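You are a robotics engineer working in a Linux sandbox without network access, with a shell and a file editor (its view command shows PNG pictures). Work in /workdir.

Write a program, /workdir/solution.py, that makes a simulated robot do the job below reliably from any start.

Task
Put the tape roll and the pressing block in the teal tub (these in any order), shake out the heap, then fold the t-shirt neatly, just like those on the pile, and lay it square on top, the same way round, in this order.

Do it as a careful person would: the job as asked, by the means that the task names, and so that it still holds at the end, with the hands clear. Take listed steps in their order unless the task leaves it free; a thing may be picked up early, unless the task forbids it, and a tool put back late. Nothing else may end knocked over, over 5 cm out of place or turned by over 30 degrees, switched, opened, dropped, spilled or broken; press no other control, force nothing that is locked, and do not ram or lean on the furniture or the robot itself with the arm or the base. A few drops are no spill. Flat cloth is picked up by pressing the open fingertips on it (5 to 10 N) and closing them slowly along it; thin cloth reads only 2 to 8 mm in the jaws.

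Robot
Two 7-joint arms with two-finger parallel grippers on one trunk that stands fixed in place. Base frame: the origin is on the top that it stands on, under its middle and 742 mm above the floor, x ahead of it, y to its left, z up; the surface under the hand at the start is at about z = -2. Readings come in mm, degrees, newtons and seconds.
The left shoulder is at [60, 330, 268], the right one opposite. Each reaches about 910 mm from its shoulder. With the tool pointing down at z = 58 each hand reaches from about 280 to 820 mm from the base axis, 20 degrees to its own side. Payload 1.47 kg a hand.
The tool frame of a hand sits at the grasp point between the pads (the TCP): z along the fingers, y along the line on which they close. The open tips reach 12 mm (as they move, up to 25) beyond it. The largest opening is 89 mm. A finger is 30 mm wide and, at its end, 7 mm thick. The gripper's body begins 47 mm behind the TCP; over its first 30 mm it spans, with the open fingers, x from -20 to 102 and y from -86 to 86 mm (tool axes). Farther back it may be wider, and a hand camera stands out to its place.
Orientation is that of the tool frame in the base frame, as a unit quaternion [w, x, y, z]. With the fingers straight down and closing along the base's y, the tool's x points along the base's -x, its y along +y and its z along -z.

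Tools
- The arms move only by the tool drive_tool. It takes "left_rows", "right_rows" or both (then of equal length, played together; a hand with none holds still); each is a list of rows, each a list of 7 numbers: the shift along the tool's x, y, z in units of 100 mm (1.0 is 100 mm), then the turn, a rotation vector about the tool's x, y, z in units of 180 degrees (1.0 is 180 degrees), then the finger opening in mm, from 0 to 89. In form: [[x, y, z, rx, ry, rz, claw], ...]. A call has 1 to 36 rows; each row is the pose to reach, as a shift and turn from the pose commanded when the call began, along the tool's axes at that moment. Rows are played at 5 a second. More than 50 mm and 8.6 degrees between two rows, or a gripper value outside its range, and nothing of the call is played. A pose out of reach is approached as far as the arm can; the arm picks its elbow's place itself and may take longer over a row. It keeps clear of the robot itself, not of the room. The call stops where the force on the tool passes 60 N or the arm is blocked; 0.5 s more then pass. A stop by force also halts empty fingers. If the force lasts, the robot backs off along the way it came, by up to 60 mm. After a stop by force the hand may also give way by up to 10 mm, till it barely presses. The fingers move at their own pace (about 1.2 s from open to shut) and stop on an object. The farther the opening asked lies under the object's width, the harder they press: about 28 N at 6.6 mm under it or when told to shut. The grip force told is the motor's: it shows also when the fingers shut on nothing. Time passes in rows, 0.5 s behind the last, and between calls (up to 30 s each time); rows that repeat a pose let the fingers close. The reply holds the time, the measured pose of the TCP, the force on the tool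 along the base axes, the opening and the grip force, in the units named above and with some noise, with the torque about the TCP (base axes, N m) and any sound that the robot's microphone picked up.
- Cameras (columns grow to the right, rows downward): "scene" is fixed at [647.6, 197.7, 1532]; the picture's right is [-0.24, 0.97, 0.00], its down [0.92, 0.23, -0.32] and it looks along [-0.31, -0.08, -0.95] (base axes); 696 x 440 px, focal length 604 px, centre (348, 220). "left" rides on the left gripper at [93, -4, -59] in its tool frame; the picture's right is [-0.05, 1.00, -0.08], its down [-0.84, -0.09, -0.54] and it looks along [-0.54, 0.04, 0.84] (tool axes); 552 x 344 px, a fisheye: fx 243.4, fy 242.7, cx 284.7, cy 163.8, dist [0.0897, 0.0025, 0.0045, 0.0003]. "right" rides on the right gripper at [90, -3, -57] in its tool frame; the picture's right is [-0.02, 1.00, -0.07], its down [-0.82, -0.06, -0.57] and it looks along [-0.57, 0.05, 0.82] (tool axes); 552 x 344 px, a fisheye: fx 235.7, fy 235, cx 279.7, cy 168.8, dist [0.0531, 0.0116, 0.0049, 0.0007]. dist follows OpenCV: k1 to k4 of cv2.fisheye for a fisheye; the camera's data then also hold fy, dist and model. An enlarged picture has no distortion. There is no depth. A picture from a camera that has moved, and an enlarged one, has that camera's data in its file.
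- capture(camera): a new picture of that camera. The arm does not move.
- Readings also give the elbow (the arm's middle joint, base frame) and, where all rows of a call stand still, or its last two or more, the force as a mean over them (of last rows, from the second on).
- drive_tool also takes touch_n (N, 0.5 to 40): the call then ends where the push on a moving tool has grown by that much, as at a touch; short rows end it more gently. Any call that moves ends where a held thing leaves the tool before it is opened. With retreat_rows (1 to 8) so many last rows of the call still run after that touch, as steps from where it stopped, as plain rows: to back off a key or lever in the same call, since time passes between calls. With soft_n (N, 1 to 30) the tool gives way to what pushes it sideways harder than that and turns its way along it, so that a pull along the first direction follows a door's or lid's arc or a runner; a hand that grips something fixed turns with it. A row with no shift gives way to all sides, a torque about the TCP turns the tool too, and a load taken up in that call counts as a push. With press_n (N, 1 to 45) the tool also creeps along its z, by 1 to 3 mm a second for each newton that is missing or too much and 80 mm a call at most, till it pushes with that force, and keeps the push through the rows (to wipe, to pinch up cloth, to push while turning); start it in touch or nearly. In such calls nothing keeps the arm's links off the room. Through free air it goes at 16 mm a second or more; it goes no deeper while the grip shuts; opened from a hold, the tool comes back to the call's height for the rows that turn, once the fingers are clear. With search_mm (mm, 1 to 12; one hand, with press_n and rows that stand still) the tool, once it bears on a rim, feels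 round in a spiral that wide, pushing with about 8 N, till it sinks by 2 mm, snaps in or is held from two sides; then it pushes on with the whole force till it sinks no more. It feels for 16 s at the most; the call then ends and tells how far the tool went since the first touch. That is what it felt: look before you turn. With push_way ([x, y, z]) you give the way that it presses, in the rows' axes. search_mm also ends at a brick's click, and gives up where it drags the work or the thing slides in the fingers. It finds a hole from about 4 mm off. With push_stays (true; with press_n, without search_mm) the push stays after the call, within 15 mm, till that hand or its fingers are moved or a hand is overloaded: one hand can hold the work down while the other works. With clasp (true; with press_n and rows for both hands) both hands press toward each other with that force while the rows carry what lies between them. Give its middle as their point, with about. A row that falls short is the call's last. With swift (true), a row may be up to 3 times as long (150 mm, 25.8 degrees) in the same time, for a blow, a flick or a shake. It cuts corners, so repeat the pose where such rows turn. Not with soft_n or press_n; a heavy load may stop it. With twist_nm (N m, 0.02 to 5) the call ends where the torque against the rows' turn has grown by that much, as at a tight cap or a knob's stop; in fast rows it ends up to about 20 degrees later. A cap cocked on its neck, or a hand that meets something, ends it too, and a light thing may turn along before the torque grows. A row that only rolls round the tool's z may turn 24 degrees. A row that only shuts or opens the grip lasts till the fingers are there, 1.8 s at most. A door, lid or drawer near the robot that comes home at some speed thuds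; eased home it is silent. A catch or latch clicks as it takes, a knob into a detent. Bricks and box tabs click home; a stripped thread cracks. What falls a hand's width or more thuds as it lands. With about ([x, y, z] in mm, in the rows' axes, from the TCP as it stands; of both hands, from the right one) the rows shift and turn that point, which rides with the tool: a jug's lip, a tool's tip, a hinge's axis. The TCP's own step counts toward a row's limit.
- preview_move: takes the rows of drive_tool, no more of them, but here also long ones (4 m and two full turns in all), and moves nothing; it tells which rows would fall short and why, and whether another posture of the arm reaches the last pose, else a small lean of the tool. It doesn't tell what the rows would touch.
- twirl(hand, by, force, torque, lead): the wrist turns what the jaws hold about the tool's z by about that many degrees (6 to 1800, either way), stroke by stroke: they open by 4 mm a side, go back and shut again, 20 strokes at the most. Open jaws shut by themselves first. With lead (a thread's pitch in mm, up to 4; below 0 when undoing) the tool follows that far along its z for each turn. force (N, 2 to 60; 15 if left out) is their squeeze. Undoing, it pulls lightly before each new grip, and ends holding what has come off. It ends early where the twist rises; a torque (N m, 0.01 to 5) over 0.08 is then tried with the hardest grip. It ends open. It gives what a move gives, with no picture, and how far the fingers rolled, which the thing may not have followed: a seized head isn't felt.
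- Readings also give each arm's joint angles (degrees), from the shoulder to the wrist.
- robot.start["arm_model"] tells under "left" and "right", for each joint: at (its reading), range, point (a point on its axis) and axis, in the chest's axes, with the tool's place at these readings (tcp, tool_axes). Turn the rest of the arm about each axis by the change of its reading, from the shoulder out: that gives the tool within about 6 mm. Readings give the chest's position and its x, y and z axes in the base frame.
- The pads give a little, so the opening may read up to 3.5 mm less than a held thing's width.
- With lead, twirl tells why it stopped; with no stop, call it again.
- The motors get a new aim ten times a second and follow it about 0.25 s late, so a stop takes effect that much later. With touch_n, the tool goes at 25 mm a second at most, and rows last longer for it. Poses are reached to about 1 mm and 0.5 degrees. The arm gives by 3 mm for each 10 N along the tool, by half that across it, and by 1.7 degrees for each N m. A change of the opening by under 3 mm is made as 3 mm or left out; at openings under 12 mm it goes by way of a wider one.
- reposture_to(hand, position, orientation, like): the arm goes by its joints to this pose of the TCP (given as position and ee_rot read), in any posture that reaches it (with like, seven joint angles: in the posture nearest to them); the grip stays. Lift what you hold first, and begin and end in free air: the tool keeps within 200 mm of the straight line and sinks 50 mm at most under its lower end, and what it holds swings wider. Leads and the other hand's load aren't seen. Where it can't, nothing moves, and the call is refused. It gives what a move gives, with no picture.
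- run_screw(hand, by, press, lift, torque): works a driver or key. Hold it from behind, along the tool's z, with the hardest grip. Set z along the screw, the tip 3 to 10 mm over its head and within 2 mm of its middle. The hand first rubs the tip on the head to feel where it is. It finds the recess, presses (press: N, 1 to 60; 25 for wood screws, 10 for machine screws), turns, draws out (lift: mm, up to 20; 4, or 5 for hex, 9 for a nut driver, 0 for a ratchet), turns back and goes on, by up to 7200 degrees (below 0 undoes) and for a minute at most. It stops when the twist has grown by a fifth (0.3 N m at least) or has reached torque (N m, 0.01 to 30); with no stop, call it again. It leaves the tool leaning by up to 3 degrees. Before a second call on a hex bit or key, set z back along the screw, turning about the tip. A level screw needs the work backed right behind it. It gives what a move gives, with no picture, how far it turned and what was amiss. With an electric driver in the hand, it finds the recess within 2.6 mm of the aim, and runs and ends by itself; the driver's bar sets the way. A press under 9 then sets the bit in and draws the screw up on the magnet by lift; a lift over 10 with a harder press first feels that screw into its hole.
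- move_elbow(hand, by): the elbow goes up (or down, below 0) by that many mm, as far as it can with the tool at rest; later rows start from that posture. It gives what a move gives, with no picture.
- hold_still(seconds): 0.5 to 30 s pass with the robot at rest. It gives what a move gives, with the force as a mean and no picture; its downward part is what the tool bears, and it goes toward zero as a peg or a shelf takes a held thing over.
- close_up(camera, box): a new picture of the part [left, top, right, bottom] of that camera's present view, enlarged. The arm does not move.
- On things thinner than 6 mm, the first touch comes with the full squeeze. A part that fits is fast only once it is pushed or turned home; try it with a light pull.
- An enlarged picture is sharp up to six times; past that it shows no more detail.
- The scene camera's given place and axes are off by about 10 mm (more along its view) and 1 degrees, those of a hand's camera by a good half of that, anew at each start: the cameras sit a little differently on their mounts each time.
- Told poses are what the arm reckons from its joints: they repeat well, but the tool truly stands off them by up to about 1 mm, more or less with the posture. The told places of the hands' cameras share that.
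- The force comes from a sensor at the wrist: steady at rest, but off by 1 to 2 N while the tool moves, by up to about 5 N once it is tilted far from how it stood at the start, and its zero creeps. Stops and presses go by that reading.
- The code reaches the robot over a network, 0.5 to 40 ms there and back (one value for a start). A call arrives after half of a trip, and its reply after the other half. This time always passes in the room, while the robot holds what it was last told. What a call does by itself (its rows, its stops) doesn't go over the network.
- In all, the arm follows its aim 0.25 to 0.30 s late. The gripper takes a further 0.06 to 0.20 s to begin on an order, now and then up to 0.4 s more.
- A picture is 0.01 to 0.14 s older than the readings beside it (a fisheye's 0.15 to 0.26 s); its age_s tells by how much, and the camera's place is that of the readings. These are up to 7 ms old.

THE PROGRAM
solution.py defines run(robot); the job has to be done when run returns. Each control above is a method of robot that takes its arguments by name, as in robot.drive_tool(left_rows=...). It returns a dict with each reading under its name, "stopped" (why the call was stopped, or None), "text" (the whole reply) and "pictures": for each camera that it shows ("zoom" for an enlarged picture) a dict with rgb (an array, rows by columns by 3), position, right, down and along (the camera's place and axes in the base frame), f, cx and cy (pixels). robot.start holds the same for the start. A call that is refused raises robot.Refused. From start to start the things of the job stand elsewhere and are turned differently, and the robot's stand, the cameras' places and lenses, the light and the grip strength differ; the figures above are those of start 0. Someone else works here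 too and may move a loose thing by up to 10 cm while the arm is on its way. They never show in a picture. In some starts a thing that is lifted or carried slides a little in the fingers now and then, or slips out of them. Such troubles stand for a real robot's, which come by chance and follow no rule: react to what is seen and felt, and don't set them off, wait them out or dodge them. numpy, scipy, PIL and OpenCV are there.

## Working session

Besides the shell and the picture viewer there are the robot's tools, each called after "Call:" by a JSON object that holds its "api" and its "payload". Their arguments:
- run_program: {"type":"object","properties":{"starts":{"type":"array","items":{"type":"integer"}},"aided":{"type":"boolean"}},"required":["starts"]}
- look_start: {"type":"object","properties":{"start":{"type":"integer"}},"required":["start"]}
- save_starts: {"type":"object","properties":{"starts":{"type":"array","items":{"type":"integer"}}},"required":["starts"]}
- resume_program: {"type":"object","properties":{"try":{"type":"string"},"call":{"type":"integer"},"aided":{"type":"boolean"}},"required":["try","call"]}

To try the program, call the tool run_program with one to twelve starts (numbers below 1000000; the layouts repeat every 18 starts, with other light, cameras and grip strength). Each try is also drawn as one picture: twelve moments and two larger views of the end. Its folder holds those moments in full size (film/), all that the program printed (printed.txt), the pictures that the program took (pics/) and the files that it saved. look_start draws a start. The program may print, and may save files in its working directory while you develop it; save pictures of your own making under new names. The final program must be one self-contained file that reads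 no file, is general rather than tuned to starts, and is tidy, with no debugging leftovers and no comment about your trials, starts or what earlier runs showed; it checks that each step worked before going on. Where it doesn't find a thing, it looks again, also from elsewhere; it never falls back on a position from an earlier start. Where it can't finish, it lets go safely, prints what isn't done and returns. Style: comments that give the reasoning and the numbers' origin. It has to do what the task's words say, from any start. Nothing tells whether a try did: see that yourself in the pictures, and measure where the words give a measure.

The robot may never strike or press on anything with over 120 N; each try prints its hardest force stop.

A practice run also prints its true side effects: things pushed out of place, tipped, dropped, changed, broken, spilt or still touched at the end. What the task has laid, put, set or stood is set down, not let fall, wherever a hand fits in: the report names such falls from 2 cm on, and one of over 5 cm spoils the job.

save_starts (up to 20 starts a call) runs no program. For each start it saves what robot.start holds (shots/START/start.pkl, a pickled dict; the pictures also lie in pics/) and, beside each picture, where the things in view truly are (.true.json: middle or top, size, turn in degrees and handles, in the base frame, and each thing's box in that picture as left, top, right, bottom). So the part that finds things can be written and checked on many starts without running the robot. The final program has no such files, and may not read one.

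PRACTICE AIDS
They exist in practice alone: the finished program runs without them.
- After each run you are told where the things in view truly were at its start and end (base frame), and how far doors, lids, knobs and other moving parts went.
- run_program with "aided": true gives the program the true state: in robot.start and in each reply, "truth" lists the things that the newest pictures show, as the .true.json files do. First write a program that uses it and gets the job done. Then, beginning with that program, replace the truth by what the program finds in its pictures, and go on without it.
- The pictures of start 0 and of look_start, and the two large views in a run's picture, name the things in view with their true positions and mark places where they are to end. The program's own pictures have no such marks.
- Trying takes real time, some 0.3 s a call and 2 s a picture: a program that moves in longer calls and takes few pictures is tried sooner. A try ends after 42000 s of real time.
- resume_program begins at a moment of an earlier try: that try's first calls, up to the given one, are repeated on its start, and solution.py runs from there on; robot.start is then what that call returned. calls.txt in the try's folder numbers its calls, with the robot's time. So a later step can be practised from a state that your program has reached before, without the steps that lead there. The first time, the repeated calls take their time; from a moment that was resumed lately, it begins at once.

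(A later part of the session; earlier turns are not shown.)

Call:
{"api": "run_program", "payload": {"starts": [18,19,20,21,22,23,24,25,26,27,28,29], "aided": true}}

```text
start 18: the program ran to its end; ended at 0 s after 0 calls; force stops 0; side effects: none; picture: runs/010_start18/film.png
truly, at the start (base frame, mm): tape roll middle [441.0, -259.0, 7.0], turned -97.0 degrees; teal tub top [356.0, -401.0, 2.0], turned 103.0 degrees; pressing block middle [417.0, -55.0, 16.0], turned -136.0 degrees; orange t-shirt middle [263.0, -34.0, 33.0], its own corners (two of the hem, then the upper outer ends) [[272.0, 9.0, -1.0], [290.0, -42.0, 0.0], [268.0, -150.0, -1.0], [207.0, 7.0, -1.0]], the middle of its top edge [261.0, -64.0, 55.0], 18% lying open; folded orange t-shirt middle [376.0, 289.0, 36.0]; folded orange t-shirt middle [371.0, 282.0, 16.0]; shirt board middle [372.0, 283.0, 2.0], turned 97.0 degrees
truly, at the end (base frame, mm): tape roll middle [441.0, -259.0, 7.0], turned -97.0 degrees; teal tub top [356.0, -401.0, 2.0], turned 103.0 degrees; pressing block middle [417.0, -55.0, 16.0], turned -136.0 degrees; orange t-shirt middle [263.0, -34.0, 33.0], its own corners (two of the hem, then the upper outer ends) [[272.0, 9.0, -1.0], [290.0, -42.0, 0.0], [268.0, -150.0, -1.0], [207.0, 7.0, -1.0]], the middle of its top edge [261.0, -64.0, 55.0], 18% lying open; folded orange t-shirt middle [376.0, 289.0, 36.0]; folded orange t-shirt middle [371.0, 282.0, 16.0]; shirt board middle [372.0, 283.0, 2.0], turned 97.0 degrees
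            ~~~~~~~~~~~^^
  File "solution.py", line 746, in get_ready
    self.mover.go({"right": first["right"]})
    ~~~~~~~~~~~~~^^^^^^^^^^^^^^^^^^^^^^^^^^^
  File "solution.py", line 324, in go
    raise Trouble(objection)
<run_path>.Trouble: the right arm can't reach [ 552. -150.  430.    0.]

start 19: the program ran to its end; ended at 0 s after 0 calls; force stops 0; side effects: none; picture: runs/010_start19/film.png
truly, at the start (base frame, mm): tape roll middle [466.0, -181.0, 7.0], turned -82.0 degrees; teal tub top [482.0, -367.0, 1.0], turned 88.0 degrees; pressing block middle [517.0, -49.0, 15.0], turned 85.0 degrees; orange t-shirt middle [355.0, -36.0, 26.0], its own corners (two of the hem, then the upper outer ends) [[363.0, -132.0, -1.0], [315.0, -80.0, -1.0], [331.0, 36.0, -1.0], [398.0, -107.0, -1.0]], the middle of its top edge [357.0, 26.0, 7.0], 21% lying open; folded orange t-shirt middle [395.0, 291.0, 35.0]; folded orange t-shirt middle [400.0, 284.0, 15.0]; shirt board middle [400.0, 284.0, 1.0], turned 168.0 degrees; teal tub middle [482.0, -367.0, 17.0], turned 88.0 degrees
truly, at the end (base frame, mm): tape roll middle [466.0, -181.0, 7.0], turned -82.0 degrees; teal tub top [482.0, -367.0, 1.0], turned 88.0 degrees; pressing block middle [517.0, -49.0, 15.0], turned 85.0 degrees; orange t-shirt middle [355.0, -36.0, 26.0], its own corners (two of the hem, then the upper outer ends) [[363.0, -132.0, -1.0], [315.0, -80.0, -1.0], [331.0, 36.0, -1.0], [398.0, -107.0, -1.0]], the middle of its top edge [357.0, 26.0, 7.0], 21% lying open; folded orange t-shirt middle [395.0, 291.0, 35.0]; folded orange t-shirt middle [400.0, 284.0, 15.0]; shirt board middle [400.0, 284.0, 1.0], turned 168.0 degrees; teal tub middle [482.0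, -367.0, 17.0], turned 88.0 degrees
            ~~~~~~~~~~~^^
  File "solution.py", line 746, in get_ready
    self.mover.go({"right": first["right"]})
    ~~~~~~~~~~~~~^^^^^^^^^^^^^^^^^^^^^^^^^^^
  File "solution.py", line 324, in go
    raise Trouble(objection)
<run_path>.Trouble: the right arm can't reach [ 562. -134.  395.    0.]

start 20: the program ran to its end; ended at 238 s after 117 calls; force stops 0; side effects: child tee is still touched; picture: runs/010_start20/film.png
truly, at the start (base frame, mm): tape roll middle [380.0, -198.0, 6.0], turned -97.0 degrees; teal tub top [392.0, -315.0, 0.0], turned 90.0 degrees; pressing block middle [413.0, 49.0, 14.0], turned 56.0 degrees; orange t-shirt middle [220.0, -13.0, 25.0], its own corners (two of the hem, then the upper outer ends) [[254.0, -2.0, -3.0], [238.0, 8.0, -3.0], [157.0, -71.0, -4.0], [291.0, -8.0, -4.0]], the middle of its top edge [204.0, -79.0, 0.0], 21% lying open; folded orange t-shirt middle [314.0, 351.0, 33.0]; folded orange t-shirt middle [310.0, 344.0, 13.0]; shirt board middle [310.0, 344.0, -1.0], turned 97.0 degrees
truly, at the end (base frame, mm): tape roll middle [392.0, -290.0, 10.0], turned -97.0 degrees; teal tub top [392.0, -319.0, 0.0], turned 90.0 degrees; pressing block middle [392.0, -351.0, 18.0], turned 0.0 degrees; orange t-shirt middle [435.0, -98.0, -7.0], its own corners (two of the hem, then the upper outer ends) [[505.0, -165.0, -3.0], [569.0, -235.0, -138.0], [359.0, -92.0, 5.0], [272.0, -46.0, -4.0]], the middle of its top edge [374.0, 64.0, 17.0], 39% lying open; teal tub middle [392.0, -319.0, 16.0], turned 90.0 degrees; folded orange t-shirt middle [310.0, 344.0, 13.0]; shirt board middle [310.0, 344.0, -1.0], turned 97.0 degrees; folded orange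 t-shirt middle [314.0, 351.0, 33.0]; tea towel middle [121.0, -515.0, 19.0], its own corners [[-3.0, -533.0, 1.0], [127.0, -568.0, 0.0], [216.0, -481.0, 2.0], [36.0, -442.0, 2.0]], 27% lying open; towel basket middle [108.0, -541.0, 23.0], turned 3.0 degrees
(r)
         ~~~~^^^
  File "solution.py", line 1235, in run
    op.take_sleeves(op.take_diagonal()); op.lay_by_sleeves()
                    ~~~~~~~~~~~~~~~~^^
  File "solution.py", line 1167, in take_diagonal
    raise Trouble("the shirt stays tangled")
<run_path>.Trouble: the shirt stays tangled

start 21: the program ran to its end; ended at 239 s after 120 calls; force stops 0; side effects: child tee is still touched; picture: runs/010_start21/film.png
truly, at the start (base frame, mm): tape roll middle [518.0, -248.0, 1.0], turned -103.0 degrees; teal tub top [430.0, -391.0, -4.0], turned 94.0 degrees; pressing block middle [512.0, -47.0, 11.0], turned -175.0 degrees; orange t-shirt middle [332.0, -97.0, 26.0], its own corners (two of the hem, then the upper outer ends) [[322.0, -140.0, -7.0], [305.0, -89.0, -7.0], [329.0, 19.0, -7.0], [387.0, -140.0, -7.0]], the middle of its top edge [334.0, -67.0, 48.0], 18% lying open; folded orange t-shirt middle [397.0, 234.0, 30.0]; folded orange t-shirt middle [391.0, 228.0, 10.0]; shirt board middle [392.0, 228.0, -4.0], turned 90.0 degrees; shirt basket middle [216.0, 518.0, 17.0], turned -3.0 degrees
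truly, at the end (base frame, mm): tape roll middle [430.0, -365.0, 5.0], turned -102.0 degrees; teal tub top [430.0, -393.0, -4.0], turned 94.0 degrees; pressing block middle [433.0, -419.0, 15.0], turned -177.0 degrees; orange t-shirt middle [383.0, -223.0, 92.0], its own corners (two of the hem, then the upper outer ends) [[372.0, -225.0, 323.0], [347.0, -291.0, 69.0], [446.0, -57.0, 5.0], [341.0, -321.0, 38.0]], the middle of its top edge [452.0, -206.0, -6.0], 20% lying open; folded orange t-shirt middle [397.0, 234.0, 30.0]; folded orange t-shirt middle [391.0, 228.0, 10.0]; shirt board middle [392.0, 228.0, -4.0], turned 90.0 degrees; shirt basket middle [216.0, 518.0, 17.0], turned -3.0 degrees; teal tub middle [430.0, -393.0, 12.0], turned 94.0 degrees
(r)
         ~~~~^^^
  File "solution.py", line 1235, in run
    op.take_sleeves(op.take_diagonal()); op.lay_by_sleeves()
                    ~~~~~~~~~~~~~~~~^^
  File "solution.py", line 1167, in take_diagonal
    raise Trouble("the shirt stays tangled")
<run_path>.Trouble: the shirt stays tangled

start 22: the program ran to its end; ended at 238 s after 117 calls; force stops 0; side effects: child tee is still touched; picture: runs/010_start22/film.png
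truly, at the start (base frame, mm): tape roll middle [475.0, -214.0, 6.0], turned -74.0 degrees; teal tub top [393.0, -401.0, 0.0], turned 98.0 degrees; pressing block middle [485.0, -22.0, 14.0], turned 128.0 degrees; orange t-shirt middle [301.0, -42.0, 31.0], its own corners (two of the hem, then the upper outer ends) [[292.0, -85.0, -3.0], [275.0, -34.0, -2.0], [298.0, 74.0, -3.0], [357.0, -84.0, -3.0]], the middle of its top edge [303.0, -12.0, 52.0], 18% lying open; folded orange t-shirt middle [342.0, 267.0, 33.0]; folded orange t-shirt middle [340.0, 259.0, 13.0]; shirt board middle [340.0, 259.0, 0.0], turned 115.0 degrees; shirt basket middle [210.0, 569.0, 25.0], turned -6.0 degrees; teal tub middle [393.0, -401.0, 16.0], turned 98.0 degrees
truly, at the end (base frame, mm): tape roll middle [390.0, -373.0, 10.0], turned -74.0 degrees; teal tub top [393.0, -404.0, 0.0], turned 98.0 degrees; pressing block middle [398.0, -434.0, 18.0], turned -172.0 degrees; orange t-shirt middle [461.0, 3.0, 2.0], its own corners (two of the hem, then the upper outer ends) [[510.0, 61.0, 21.0], [634.0, 76.0, -96.0], [386.0, -19.0, 8.0], [326.0, 21.0, -3.0]], the middle of its top edge [381.0, -152.0, 0.0], 40% lying open; folded orange t-shirt middle [342.0, 267.0, 33.0]; folded orange t-shirt middle [340.0, 259.0, 13.0]; shirt board middle [340.0, 259.0, 0.0], turned 115.0 degrees; teal tub middle [393.0, -404.0, 16.0], turned 98.0 degrees; shirt basket middle [210.0, 569.0, 25.0], turned -6.0 degrees; tea towel middle [137.0, -512.0, 18.0], its own corners [[11.0, -509.0, 2.0], [135.0, -567.0, 3.0], [239.0, -487.0, 1.0], [68.0, -423.0, 2.0]], 23% lying open
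(r)
         ~~~~^^^
  File "solution.py", line 1235, in run
    op.take_sleeves(op.take_diagonal()); op.lay_by_sleeves()
                    ~~~~~~~~~~~~~~~~^^
  File "solution.py", line 1167, in take_diagonal
    raise Trouble("the shirt stays tangled")
<run_path>.Trouble: the shirt stays tangled

start 23: the program ran to its end; ended at 241 s after 117 calls; force stops 0; side effects: child tee is still touched; picture: runs/010_start23/film.png
truly, at the start (base frame, mm): tape roll middle [500.0, -218.0, 3.0], turned -94.0 degrees; teal tub top [429.0, -378.0, -2.0], turned 97.0 degrees; pressing block middle [487.0, -75.0, 12.0], turned -138.0 degrees; orange t-shirt middle [310.0, -61.0, 28.0], its own corners (two of the hem, then the upper outer ends) [[300.0, -104.0, -5.0], [284.0, -53.0, -4.0], [309.0, 55.0, -5.0], [365.0, -105.0, -5.0]], the middle of its top edge [313.0, -32.0, 50.0], 18% lying open; folded orange t-shirt middle [394.0, 231.0, 31.0]; folded orange t-shirt middle [387.0, 234.0, 11.0]; shirt board middle [387.0, 234.0, -2.0], turned 16.0 degrees; shirt basket middle [177.0, 547.0, 22.0], turned -6.0 degrees
truly, at the end (base frame, mm): tape roll middle [427.0, -352.0, 7.0], turned -95.0 degrees; teal tub top [429.0, -378.0, -2.0], turned 97.0 degrees; pressing block middle [433.0, -412.0, 15.0], turned -174.0 degrees; orange t-shirt middle [460.0, 15.0, 1.0], its own corners (two of the hem, then the upper outer ends) [[487.0, -24.0, 14.0], [622.0, 117.0, -114.0], [460.0, 25.0, -5.0], [312.0, -70.0, -4.0]], the middle of its top edge [344.0, -78.0, -2.0], 34% lying open; folded orange t-shirt middle [394.0, 231.0, 31.0]; folded orange t-shirt middle [387.0, 234.0, 11.0]; shirt board middle [387.0, 234.0, -2.0], turned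 16.0 degrees; teal tub middle [429.0, -378.0, 13.0], turned 97.0 degrees; shirt basket middle [177.0, 547.0, 22.0], turned -6.0 degrees
(r)
         ~~~~^^^
  File "solution.py", line 1235, in run
    op.take_sleeves(op.take_diagonal()); op.lay_by_sleeves()
                    ~~~~~~~~~~~~~~~~^^
  File "solution.py", line 1167, in take_diagonal
    raise Trouble("the shirt stays tangled")
<run_path>.Trouble: the shirt stays tangled

start 24: the program ran to its end; ended at 369 s after 172 calls; force stops 0; side effects: none; picture: runs/010_start24/film.png
truly, at the start (base frame, mm): tape roll middle [455.0, -245.0, 10.0], turned -120.0 degrees; teal tub top [411.0, -389.0, 4.0], turned 86.0 degrees; pressing block middle [502.0, -133.0, 19.0], turned 0.0 degrees; orange t-shirt middle [389.0, -25.0, 27.0], its own corners (two of the hem, then the upper outer ends) [[481.0, -15.0, 9.0], [398.0, -18.0, 1.0], [291.0, 27.0, 1.0], [467.0, -46.0, 1.0]], the middle of its top edge [311.0, -44.0, 4.0], 22% lying open; folded orange t-shirt middle [454.0, 275.0, 37.0]; folded orange t-shirt middle [450.0, 267.0, 17.0]; shirt board middle [450.0, 268.0, 4.0], turned 103.0 degrees; teal tub middle [411.0, -389.0, 20.0], turned 86.0 degrees
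truly, at the end (base frame, mm): tape roll middle [414.0, -362.0, 14.0], turned -120.0 degrees; teal tub top [411.0, -392.0, 4.0], turned 86.0 degrees; pressing block middle [410.0, -424.0, 23.0], turned -4.0 degrees; orange t-shirt middle [364.0, -52.0, 12.0], its own corners (two of the hem, then the upper outer ends) [[192.0, 52.0, 16.0], [174.0, 11.0, 24.0], [431.0, -127.0, 26.0], [465.0, -67.0, 19.0]], the middle of its top edge [554.0, -101.0, 1.0], 38% lying open; folded orange t-shirt middle [454.0, 275.0, 37.0]; folded orange t-shirt middle [450.0, 267.0, 17.0]; shirt board middle [450.0, 268.0, 4.0], turned 103.0 degrees

start 25: the program ran to its end; ended at 239 s after 120 calls; force stops 0; side effects: child tee is still touched; picture: runs/010_start25/film.png
truly, at the start (base frame, mm): tape roll middle [442.0, -202.0, 8.0], turned -79.0 degrees; teal tub top [404.0, -379.0, 1.0], turned 83.0 degrees; pressing block middle [466.0, -18.0, 14.0], turned 155.0 degrees; orange t-shirt middle [279.0, -13.0, 32.0], its own corners (two of the hem, then the upper outer ends) [[287.0, 31.0, -1.0], [306.0, -20.0, -1.0], [286.0, -128.0, -2.0], [222.0, 28.0, -2.0]], the middle of its top edge [278.0, -42.0, 54.0], 18% lying open; folded orange t-shirt middle [305.0, 280.0, 35.0]; folded orange t-shirt middle [300.0, 273.0, 15.0]; shirt board middle [301.0, 274.0, 1.0], turned 97.0 degrees
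truly, at the end (base frame, mm): tape roll middle [408.0, -352.0, 12.0], turned -79.0 degrees; teal tub top [404.0, -381.0, 1.0], turned 83.0 degrees; pressing block middle [401.0, -403.0, 18.0], turned 173.0 degrees; orange t-shirt middle [501.0, 30.0, -27.0], its own corners (two of the hem, then the upper outer ends) [[452.0, 81.0, -1.0], [592.0, 105.0, -102.0], [585.0, 50.0, -214.0], [350.0, -57.0, -2.0]], the middle of its top edge [545.0, 71.0, 1.0], 29% lying open; folded orange t-shirt middle [305.0, 280.0, 35.0]; folded orange t-shirt middle [300.0, 273.0, 15.0]; shirt board middle [301.0, 274.0, 1.0], turned 97.0 degrees; teal tub middle [404.0, -381.0, 19.0], turned 83.0 degrees; shirt basket middle [79.0, 559.0, 27.0], turned -2.0 degrees
(r)
         ~~~~^^^
  File "solution.py", line 1235, in run
    op.take_sleeves(op.take_diagonal()); op.lay_by_sleeves()
                    ~~~~~~~~~~~~~~~~^^
  File "solution.py", line 1167, in take_diagonal
    raise Trouble("the shirt stays tangled")
<run_path>.Trouble: the shirt stays tangled

start 26: the program ran to its end; ended at 339 s after 164 calls; force stops 0; side effects: child tee is still touched; picture: runs/010_start26/film.png
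truly, at the start (base frame, mm): tape roll middle [564.0, -183.0, 10.0], turned -78.0 degrees; teal tub top [494.0, -338.0, 4.0], turned 106.0 degrees; pressing block middle [534.0, -84.0, 19.0], turned -113.0 degrees; orange t-shirt middle [351.0, -20.0, 31.0], its own corners (two of the hem, then the upper outer ends) [[419.0, -11.0, 1.0], [354.0, -28.0, 1.0], [264.0, 25.0, 1.0], [405.0, -99.0, 1.0]], the middle of its top edge [251.0, -21.0, 5.0], 20% lying open; folded orange t-shirt middle [400.0, 282.0, 37.0]; folded orange t-shirt middle [397.0, 274.0, 18.0]; shirt board middle [397.0, 275.0, 4.0], turned 111.0 degrees
truly, at the end (base frame, mm): tape roll middle [492.0, -317.0, 15.0], turned -79.0 degrees; teal tub top [498.0, -348.0, 4.0], turned 106.0 degrees; pressing block middle [509.0, -378.0, 23.0], turned -165.0 degrees; orange t-shirt middle [354.0, -66.0, 6.0], its own corners (two of the hem, then the upper outer ends) [[176.0, -157.0, 14.0], [171.0, 4.0, 17.0], [460.0, -89.0, 28.0], [425.0, -277.0, 8.0]], the middle of its top edge [554.0, -75.0, 4.0], 66% lying open; teal tub middle [498.0, -348.0, 21.0], turned 106.0 degrees; tea towel middle [238.0, -519.0, 21.0], its own corners [[116.0, -528.0, 5.0], [231.0, -576.0, 5.0], [344.0, -489.0, 5.0], [208.0, -438.0, 5.0]], 24% lying open; towel basket middle [226.0, -542.0, 28.0], turned 4.0 degrees; folded orange t-shirt middle [396.0, 246.0, 18.0]; shirt board middle [396.0, 246.0, 4.0], turned 106.0 degrees
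 op.overview()
                               ~~~~~~~~^^^^^^^^^^^^^^^^^^^^
  File "solution.py", line 1019, in pinch
    mover.go(*legs)
    ~~~~~~~~^^^^^^^
  File "solution.py", line 344, in go
    raise Trouble(f"a move fell short by {short:.0f} mm")
<run_path>.Trouble: a move fell short by 26 mm

start 27: the program ran to its end; ended at 248 s after 123 calls; force stops 0; side effects: child tee is still touched; picture: runs/010_start27/film.png
truly, at the start (base frame, mm): tape roll middle [445.0, -121.0, 6.0], turned -76.0 degrees; teal tub top [444.0, -317.0, 0.0], turned 119.0 degrees; pressing block middle [502.0, 6.0, 15.0], turned 92.0 degrees; orange t-shirt middle [298.0, -1.0, 28.0], its own corners (two of the hem, then the upper outer ends) [[278.0, 50.0, -2.0], [321.0, 3.0, -2.0], [303.0, -92.0, -3.0], [246.0, 91.0, -3.0]], the middle of its top edge [311.0, -64.0, 16.0], 17% lying open; folded orange t-shirt middle [294.0, 317.0, 34.0]; folded orange t-shirt middle [290.0, 310.0, 14.0]; shirt board middle [290.0, 310.0, 0.0], turned 102.0 degrees; shirt basket middle [92.0, 586.0, 23.0], turned 7.0 degrees
truly, at the end (base frame, mm): tape roll middle [434.0, -294.0, 11.0], turned -76.0 degrees; teal tub top [445.0, -318.0, 0.0], turned 119.0 degrees; pressing block middle [461.0, -342.0, 19.0], turned -151.0 degrees; orange t-shirt middle [442.0, 98.0, 4.0], its own corners (two of the hem, then the upper outer ends) [[293.0, 71.0, -2.0], [431.0, 90.0, -2.0], [577.0, 207.0, -113.0], [310.0, 11.0, 9.0]], the middle of its top edge [491.0, 56.0, 13.0], 34% lying open; folded orange t-shirt middle [294.0, 317.0, 34.0]; folded orange t-shirt middle [290.0, 310.0, 14.0]; shirt board middle [290.0, 310.0, 0.0], turned 102.0 degrees;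 teal tub middle [445.0, -318.0, 17.0], turned 119.0 degrees
(r)
         ~~~~^^^
  File "solution.py", line 1235, in run
    op.take_sleeves(op.take_diagonal()); op.lay_by_sleeves()
                    ~~~~~~~~~~~~~~~~^^
  File "solution.py", line 1167, in take_diagonal
    raise Trouble("the shirt stays tangled")
<run_path>.Trouble: the shirt stays tangled

start 28: the program ran to its end; ended at 379 s after 179 calls; force stops 0; side effects: shirt pile was pushed out of place; picture: runs/010_start28/film.png
truly, at the start (base frame, mm): tape roll middle [383.0, -216.0, 5.0], turned -123.0 degrees; teal tub top [328.0, -351.0, -2.0], turned 90.0 degrees; pressing block middle [390.0, -104.0, 12.0], turned 174.0 degrees; orange t-shirt middle [221.0, -76.0, 26.0], its own corners (two of the hem, then the upper outer ends) [[300.0, -79.0, -4.0], [227.0, -81.0, -4.0], [182.0, 27.0, -4.0], [268.0, -158.0, -4.0]], the middle of its top edge [140.0, -45.0, 0.0], 20% lying open; folded orange t-shirt middle [307.0, 203.0, 32.0]; folded orange t-shirt middle [299.0, 199.0, 12.0]; shirt board middle [300.0, 199.0, -2.0], turned 73.0 degrees; teal tub middle [328.0, -351.0, 14.0], turned 90.0 degrees
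truly, at the end (base frame, mm): tape roll middle [328.0, -324.0, 8.0], turned -124.0 degrees; teal tub top [328.0, -354.0, -2.0], turned 90.0 degrees; pressing block middle [335.0, -382.0, 16.0], turned -180.0 degrees; orange t-shirt middle [272.0, -35.0, 2.0], its own corners (two of the hem, then the upper outer ends) [[180.0, 136.0, 21.0], [94.0, -135.0, 12.0], [346.0, -235.0, 10.0], [416.0, 132.0, 4.0]], the middle of its top edge [456.0, -79.0, -4.0], 74% lying open; folded orange t-shirt middle [244.0, 197.0, 30.0]; folded orange t-shirt middle [266.0, 210.0, 12.0]; shirt board middle [282.0, 194.0, -2.0], turned 74.0 degrees

start 29: the program ran to its end; ended at 234 s after 117 calls; force stops 0; side effects: child tee is still touched; picture: runs/010_start29/film.png
truly, at the start (base frame, mm): tape roll middle [423.0, -238.0, 4.0], turned -60.0 degrees; teal tub top [345.0, -394.0, -2.0], turned 95.0 degrees; pressing block middle [434.0, -111.0, 12.0], turned -6.0 degrees; orange t-shirt middle [266.0, -44.0, 25.0], its own corners (two of the hem, then the upper outer ends) [[249.0, -2.0, -5.0], [261.0, -31.0, -3.0], [243.0, -120.0, -5.0], [165.0, -6.0, -5.0]], the middle of its top edge [298.0, -104.0, 8.0], 19% lying open; folded orange t-shirt middle [388.0, 236.0, 32.0]; folded orange t-shirt middle [383.0, 230.0, 13.0]; shirt board middle [383.0, 230.0, -2.0], turned 91.0 degrees; teal tub middle [345.0, -394.0, 15.0], turned 95.0 degrees
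truly, at the end (base frame, mm): tape roll middle [344.0, -370.0, 9.0], turned -61.0 degrees; teal tub top [345.0, -398.0, -2.0], turned 95.0 degrees; pressing block middle [349.0, -432.0, 16.0], turned 5.0 degrees; orange t-shirt middle [445.0, -21.0, -3.0], its own corners (two of the hem, then the upper outer ends) [[543.0, 93.0, -53.0], [549.0, 71.0, -34.0], [348.0, -82.0, 23.0], [349.0, -28.0, -5.0]], the middle of its top edge [325.0, -99.0, 3.0], 30% lying open; folded orange t-shirt middle [388.0, 236.0, 32.0]; folded orange t-shirt middle [383.0, 230.0, 13.0]; shirt board middle [383.0, 230.0, -2.0], turned 91.0 degrees; teal tub middle [345.0, -398.0, 15.0], turned 95.0 degrees; shirt basket middle [105.0, 548.0, 22.0], turned -5.0 degrees
(r)
         ~~~~^^^
  File "solution.py", line 1235, in run
    op.take_sleeves(op.take_diagonal()); op.lay_by_sleeves()
                    ~~~~~~~~~~~~~~~~^^
  File "solution.py", line 1167, in take_diagonal
    raise Trouble("the shirt stays tangled")
<run_path>.Trouble: the shirt stays tangled
```

```bash
cd /workdir; ls; ls dev; ls runs | tail -30; wc -l dev/*.py
```

```text
__pycache__
dev
pics
runs
shots
solution.py
start0
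build.sh
col.py
devlog.py
e1.py
e2.py
e3.py
e4.py
e5.py
e6.py
e7.py
ed.py
edge.py
edges.json
geo.py
kin.py
lay.py
layouts.pkl
lib0.py
mock.py
off.py
p0_head.py
p1_motion.py
p2_view.py
p3_things.py
p4_bench.py
p5_tub.py
p6_cloth.py
p7_open.py
sw.py
t_cal.py
t_mock.py
t_obj.py
006_start2
007_start2
008_start0
008_start1
008_start10
008_start14
008_start17
008_start2
008_start3
008_start4
008_start5
008_start6
008_start7
008_start8
009_start10
009_start2
009_start6
009_start9
010_start18
010_start19
010_start20
010_start21
010_start22
010_start23
010_start24
010_start25
010_start26
010_start27
010_start28
010_start29
   20 dev/col.py
   41 dev/devlog.py
   25 dev/e1.py
   19 dev/e2.py
   38 dev/e3.py
   22 dev/e4.py
   26 dev/e5.py
    2 dev/e6.py
   46 dev/e7.py
    4 dev/ed.py
   29 dev/edge.py
   28 dev/geo.py
   19 dev/kin.py
   25 dev/lay.py
   70 dev/lib0.py
   45 dev/mock.py
   13 dev/off.py
   54 dev/p0_head.py
  314 dev/p1_motion.py
  130 dev/p2_view.py
  192 dev/p3_things.py
  106 dev/p4_bench.py
  146 dev/p5_tub.py
  125 dev/p6_cloth.py
  127 dev/p7_open.py
   19 dev/sw.py
   12 dev/t_cal.py
   23 dev/t_mock.py
   15 dev/t_obj.py
 1735 total
```

```bash
cd /workdir/dev; cat p0_head.py p1_motion.py
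```

```text
"""Clear the table into the tub, shake out the t-shirt, fold it and stack it."""
from itertools import product

import cv2
import numpy as np
from scipy import ndimage
from scipy.optimize import least_squares, minimize
from scipy.spatial import cKDTree
from scipy.spatial.transform import Rotation

HANDS = ("left", "right")
SIDE = {"left": 1, "right": -1}
OTHER = {"left": "right", "right": "left"}


class Trouble(Exception):
    """A step did not work; the caller looks again or gives up."""


def unit(v):
    return np.asarray(v, float) / (np.linalg.norm(v) + 1e-9)


def heading(v):
    return float(np.degrees(np.arctan2(v[1], v[0])))


def towards(degrees):
    return np.array([np.cos(np.radians(degrees)), np.sin(np.radians(degrees))])


def wrap(degrees, period=360):
    return (degrees + period / 2) % period - period / 2


def at_height(xy, z):
    xy = np.asarray(xy, float)[..., :2]
    return np.concatenate([xy, np.full(xy.shape[:-1] + (1,), float(z))], -1)


class Frame:
    """A frame in the table's plane: its origin and the heading of its first axis."""

    def __init__(self, origin, angle):
        self.origin, self.angle = np.array(origin[:2], float), float(angle)
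        self.axes = np.array([towards(angle), towards(angle + 90)])

    def to_base(self, points):
        return self.origin + np.asarray(points, float) @ self.axes

    def to_own(self, points):
        return (np.asarray(points, float)[..., :2] - self.origin) @ self.axes.T


# ---------------------------------------------------------------- motion
#
# A hand's state is [x, y, z, yaw, lean_x, lean_y, opening].  At yaw 0 the jaws
# close along y and the camera is on the robot's side; the lean is the way that
# the fingers point off the vertical, in degrees.

FINGERS_DOWN = Rotation.from_matrix(np.diag([-1.0, 1.0, -1.0]))
ROW_MM, ROW_DEGREES, CALL_ROWS = 46.0, 7.6, 36    # a little under drive_tool's limits
OPEN = 89.0
TIP = 24.0              # nearly shut fingers end this far beyond the TCP
CLEAR = 75.0            # fingertips this high pass over the tub and the pile
PAUSE = {}              # a leg of one still row, as pictures are up to 0.26 s old
ELBOW_RADIUS = 95.0     # the elbow's housing round the joint's point, and some air
SIDE_WALL_Y = 640.0     # the table's left end, and the wall on it, is never nearer


def tool_rotation(state):
    lean = Rotation.from_rotvec([state[5], -state[4], 0.0], degrees=True)
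    return lean * Rotation.from_euler("z", state[3], degrees=True) * FINGERS_DOWN


def to(xy=None, z=None, yaw=None, lean=None, grip=None):
    """A goal for one hand; what is left out (NaN) stays as it is."""
    goal = np.full(7, np.nan)
    for part, value in ((slice(0, 2), xy), (2, z), (3, yaw), (slice(4, 6), lean), (6, grip)):
        if value is not None:
            goal[part] = value
    return goal


def ways(goals):
    """The orders in which hands can go to their goals, each as a list of legs."""
    in_turn = [{h: goal} for h, goal in goals.items()]
    return [[goals], in_turn, in_turn[::-1]] if len(goals) > 1 else [[goals]]


class Arm:
    """One arm's kinematics, to foresee where a path takes the elbow."""

    def __init__(self, model, chest):
        self.zero = np.radians(model["at"])
        self.limits = np.radians(model["range"]) + np.radians([2.0, -2.0])
        self.points = np.array(model["point"]) + chest
        self.axes = np.array([unit(a) for a in model["axis"]])
        self.tcp = np.array(model["tcp"]) + chest
        self.tool = Rotation.from_matrix(np.array(model["tool_axes"]).T).as_matrix()

    def forward(self, joints):
        """TCP, tool axes, and each joint's point and axis."""
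        turns = Rotation.from_rotvec(self.axes * (joints - self.zero)[:, None]).as_matrix()
        turn, shift, points, axes = np.eye(3), np.zeros(3), [], []
        for point, axis, own_turn in zip(self.points, self.axes, turns):
            points.append(turn @ point + shift)
            axes.append(turn @ axis)
            turn = turn @ own_turn
            shift = points[-1] - turn @ point
        return turn @ self.tcp + shift, turn @ self.tool, np.array(points), np.array(axes)

    def follow(self, joints, state, rounds=6):
        """The joints after a step to state by the least joint motion, as the robot does it."""
        goal = tool_rotation(state).as_matrix()
        for _ in range(rounds):
            tcp, tool, points, axes = self.forward(joints)
            jacobian = np.vstack([np.cross(axes, tcp - points).T / 1000, axes.T])
            error = np.r_[(state[:3] - tcp) / 1000, Rotation.from_matrix(goal @ tool.T).as_rotvec()]
            if np.abs(error).max() < 5e-4:
                break
            step = jacobian.T @ np.linalg.solve(jacobian @ jacobian.T + 1e-5 * np.eye(6), error)
            joints = np.clip(joints + step, *self.limits.T)
        return joints

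    def posture(self, state):
        """The joints for a state, with the elbow about upright and the wrist free to roll inward."""
        joints = np.radians([55, -10, 0, 115, 0, 75, -125])     # so, over the table's middle at yaw 0
        start = np.r_[self.forward(joints)[0], np.zeros(4)]
        for share in np.linspace(0, 1, 6):
            aim = start + (state - start) * share
            aim[3] = heading(aim[:2] - self.points[0][:2]) - heading(start[:2] - self.points[0][:2])
            joints = self.follow(joints, aim)
        _, tool, _, axes = self.forward(joints)
        joints[6] -= np.radians(state[3] - aim[3]) * np.sign(axes[6] @ tool[:, 2])
        return joints

    def lean(self, tips, room):
        """The least lean, along the line from the shoulder, that leaves the arm at ease.

        At ease, it is neither folded up nor stretched out, and the elbow goes
        back by room at the most.  The lengths are those of the arm's model.
        """
        upper, fore, hand, offset = 298.0, 351.0, 247.0 + TIP, 76.0
        out, leans = tips - self.points[0], np.radians(np.arange(-35, 46, 0.5))
        ahead = np.linalg.norm(out[:2]) - hand * np.sin(leans) - offset * np.cos(leans)
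        above = out[2] + hand * np.cos(leans) - offset * np.sin(leans)
        span = np.hypot(ahead, above)
        bend = np.arccos(np.clip((upper ** 2 + span ** 2 - fore ** 2) / (2 * upper * span), -1, 1))
        back = -upper * np.cos(np.arctan2(above, ahead) + bend)
        strain = np.maximum([170 - span, span - 620, 110 - ahead, back - 160,
                             back * max(unit(out[:2])[0], 0.85) - room], 0).sum(0)
        return unit(out[:2]) * np.degrees(leans[np.argmin(strain + np.abs(leans))])

    def spheres(self, joints, opening):
        """Centres and radii that cover fingers, knuckles, body and camera, then the arm."""
        tcp, tool, points, _ = self.forward(joints)
        finger, knuckle = opening / 2 + 6, opening / 4 + 34
        hand = np.array([[0, finger, 0, 18], [0, -finger, 0, 18], [0, knuckle, -60, 30],
                         [0, -knuckle, -60, 30], [0, 0, -115, 50], [0, 0, -180, 48],
                         [95, 0, -62, 26], [65, 0, -115, 24]], float)
        shoulder, elbow, wrist = points[0], points[3], points[5]
        arm = [points[6], wrist, (2 * wrist + elbow) / 3, (wrist + 2 * elbow) / 3, elbow,
               (elbow + shoulder) / 2, shoulder, shoulder - [0, 0, 100], shoulder - [0, 0, 200]]
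        return (np.vstack([tcp + hand[:, :3] @ tool.T, arm]),
                np.r_[hand[:, 3], 55, 80, 70, 70, 80, 70, 85, 85, 85])


class Mover:
    """Drives both hands along straight legs given in the base frame."""

    def __init__(self, robot, back_wall):
        self.robot, self.back_wall, self.reading = robot, back_wall, robot.start
        chest = np.array(robot.start["chest position"])
        self.arms = {h: Arm(robot.start["arm_model"][h], chest) for h in HANDS}
        self.state = {h: np.r_[np.zeros(6), min(self.width(h), OPEN)] for h in HANDS}
        for hand in HANDS:
            self.settle(hand, self.state[hand])

    def width(self, hand):
        return self.reading[hand + "_gripper_width"]

    def force(self, hand):
        return np.array(self.reading[hand + "_contact_force"])

    def place(self, hand):
        return np.array(self.reading[hand + "_position"], float)

    def turn(self, hand):
        return Rotation.from_quat(np.roll(self.reading[hand + "_ee_rot"], -1))

    def joints(self, hand):
        return np.radians(self.reading[hand + "_joint angles"])

    def tips(self, hand):
        """Where the fingertips have been told to be."""
        return self.state[hand][:3] + tool_rotation(self.state[hand]).apply([0, 0, TIP])

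    def lean_at(self, hand, tips):
        arm = self.arms[hand]
        return arm.lean(tips, self.back_wall.to_own(arm.points[0])[0] - ELBOW_RADIUS - 30)

    def tips_to(self, hand, xy, z, yaw=None, grip=None):
        """The goal that brings the fingertips there, leaning no more than the arm needs."""
        lean = self.lean_at(hand, at_height(xy, z))
        tcp = at_height(xy, z) - tool_rotation(np.r_[np.zeros(4), lean]).apply([0, 0, TIP])
        return to(tcp[:2], tcp[2], yaw, lean, grip)

    def nearest_yaw(self, hand, xy, yaw):
        """The yaw, kept within the last joint's range: the camera can't pass the shoulder's side."""
        middle = heading(xy[:2] - self.arms[hand].points[0][:2]) + SIDE[hand] * 180
        return float(np.clip(yaw, middle - 165, middle + 165))

    def home(self, hand, yaw):
        """A state high up on the hand's own side, where it can turn freely."""
        xy = np.array([self.back_wall.origin[0] + 630, SIDE[hand] * 190])
        return self.tips_to(hand, xy, 230, self.nearest_yaw(hand, xy, yaw), self.state[hand][6])

    def reach(self, goals):
        """Take the hands to their goals together or, if they would meet, in turn."""
        for way in ways(goals):
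            objection = self.objection(way)
            if not objection:
                self.go(*way, PAUSE)
                return
        raise Trouble(objection)

    def go_home(self, hands):
        low = {h: self.tips_to(h, self.tips(h), CLEAR) for h in hands if self.tips(h)[2] < CLEAR - 15}
        if low:
            self.go(low)
        self.reach({h: self.home(h, self.state[h][3]) for h in hands})

    def travel(self, goals):
        """Take empty hands anywhere; wide turns are made at home, by the joints."""
        if all(abs(goals[h][3] - self.state[h][3]) < 100 and self.tips(h)[2] > CLEAR - 15 for h in goals) \
                and not self.objection([goals]):
            self.go(goals, PAUSE)
            return
        self.go_home(goals)
        for hand in goals:
            self.take_posture(hand, self.home(hand, goals[hand][3]))
        self.reach(goals)

    def settle(self, hand, wanted):
        """Note the commanded state: the wanted one if it was reached, else the measured one."""
        state = wanted.copy()
        if np.linalg.norm(self.place(hand) - wanted[:3]) > 2.5:
            state[:3] = self.place(hand)
        turn = self.turn(hand)
        if np.degrees((turn * tool_rotation(wanted).inv()).magnitude()) > 1.0:
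            fingers = turn.apply([0, 0, 1.0])
            state[4:6] = unit(fingers[:2]) * np.degrees(np.arccos(np.clip(-fingers[2], -1, 1)))
            state[3] -= (tool_rotation(state).inv() * turn).as_rotvec(degrees=True)[2]
        self.state[hand] = state

    def lay_out(self, now, legs, stride=1):
        """Cut legs into rows.

        A leg maps hands to goals, and may give "step" (mm a row), "rows" (their
        least number) and "ease" (the opening changes along the leg, not at once).
        """
        rows = []
        for leg in legs:
            end = {h: np.where(np.isnan(leg[h]), now[h], leg[h]) if h in leg else now[h]
                   for h in HANDS}
            count, too_long = leg.get("rows", 1), 2.0
            while too_long > 1:
                lines = {h: self.line(h, now[h], end[h], count) for h in HANDS}
                steps = np.diff(list(lines.values()), axis=1)
                too_long = max(
                    np.linalg.norm(steps[..., :3], axis=2).max() / leg.get("step", ROW_MM * stride),
                    np.linalg.norm(steps[..., 3:6], axis=2).max() / (ROW_DEGREES * stride))
                count = max(count + 1, int(count * too_long))
            if not leg.get("ease"):
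                for hand in HANDS:
                    lines[hand][:, 6] = end[hand][6]
            rows += [dict(zip(HANDS, row)) for row in zip(lines["left"][1:], lines["right"][1:])]
            now = end
        return rows

    def line(self, hand, start, end, count):
        """States along a straight line; on a long one the hand leans as each place needs."""
        line = np.linspace(start, end, count + 1)
        if np.linalg.norm(end[:3] - start[:3]) > 110:
            needed = np.array([self.lean_at(hand, state[:3] - [0, 0, TIP]) for state in line])
            line[:, 4:6] += needed - np.linspace(needed[0], needed[-1], count + 1)
        return line

    def objection(self, legs, start=()):
        """Why these legs can't be driven safely, or None; start has hands that begin elsewhere."""
        joints = {h: self.arms[h].posture(start[h]) if h in start else self.joints(h) for h in HANDS}
        now = {**self.state, **dict(start)}
        before = self.clearances(joints, now)
        for row in self.lay_out(now, legs):
            for hand, arm in self.arms.items():
                joints[hand] = arm.follow(joints[hand], row[hand])
                tcp, tool, _, _ = arm.forward(joints[hand])
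                askew = np.abs(tool - tool_rotation(row[hand]).as_matrix()).max()
                if np.linalg.norm(tcp - row[hand][:3]) > 4 or askew > 0.02:
                    return f"the {hand} arm can't reach {row[hand][:4].round()}"
            for what, air in self.clearances(joints, row).items():
                if air < min(0.0, before[what] - 3):       # leaving a tight place is fine
                    return f"{what} too close at {[row[h][:4].round() for h in HANDS]}"
        return None

    def clearances(self, joints, row):
        (left, left_radii), (right, right_radii) = (
            self.arms[h].spheres(joints[h], row[h][6]) for h in HANDS)
        gaps = np.linalg.norm(left[:, None] - right, axis=2) - left_radii[:, None] - right_radii
        both, radii = np.vstack([left, right]), np.r_[left_radii, right_radii]
        # The post between the shoulders stands on a foot of 60 mm radius with a clamp on it.
        post = np.hypot(both[:, 0], both[:, 1]) - radii - np.where(both[:, 2] - radii < 130, 65, 25)
        own = min((np.linalg.norm(arm[:8, None] - arm[-3:], axis=2) - left_radii[:8, None] - 80).min()
                  for arm in (left, right))
        return {"arms": gaps.min(), "post": post.min(), "own base": own,
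                "back wall": self.back_wall.to_own(both)[:, 0].min() - ELBOW_RADIUS,
                "side wall": SIDE_WALL_Y - self.back_wall.to_own(left)[:, 1].max() - ELBOW_RADIUS}

    def go(self, *legs, **options):
        """Drive the legs.  Returns whether a touch that was asked for ended them."""
        objection = self.objection(legs)
        if objection:
            raise Trouble(objection)
        hands = [h for h in HANDS if any(h in leg for leg in legs)]
        rows = self.lay_out(self.state, legs, 3 if options.get("swift") else 1)
        for first in range(0, len(rows), CALL_ROWS):
            part = rows[first:first + CALL_ROWS]
            try:
                self.reading = self.robot.drive_tool(
                    **{h + "_rows": [self.tool_row(h, row[h]) for row in part] for h in hands},
                    **options)
            except self.robot.Refused as refusal:
                raise Trouble(f"move refused: {refusal}")
            for hand in hands:
                self.settle(hand, part[-1][hand])
            stopped = self.reading["stopped"]
            if stopped and "touch_n" in options and "as was asked" in stopped:
                return True
            if stopped:
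                raise Trouble(stopped)
            short = max(np.linalg.norm(self.place(h) - part[-1][h][:3]) for h in hands)
            if short > 20 and "press_n" not in options:
                raise Trouble(f"a move fell short by {short:.0f} mm")
        return False

    def tool_row(self, hand, state):
        back = tool_rotation(self.state[hand]).inv()
        shift = back.apply(state[:3] - self.state[hand][:3]) / 100
        turn = (back * tool_rotation(state)).as_rotvec() / np.pi
        return [float(v) for v in (*shift, *turn, np.clip(state[6], 0, OPEN))]

    def take_posture(self, hand, state):
        """Go to state by the joints.  Along rows the elbow drifts, and would end up in a wall."""
        joints = self.arms[hand].posture(state)
        try:
            self.reading = self.robot.reposture_to(
                hand=hand, position=state[:3].tolist(), like=np.degrees(joints).tolist(),
                orientation=np.roll(tool_rotation(state).as_quat(), 1).tolist())
        except self.robot.Refused:
            note('posture refused')  #dev
            self.go({hand: state})
            return
        self.settle(hand, np.r_[state[:6], self.state[hand][6]])
        if self.reading["stopped"]:
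            raise Trouble(self.reading["stopped"])
```

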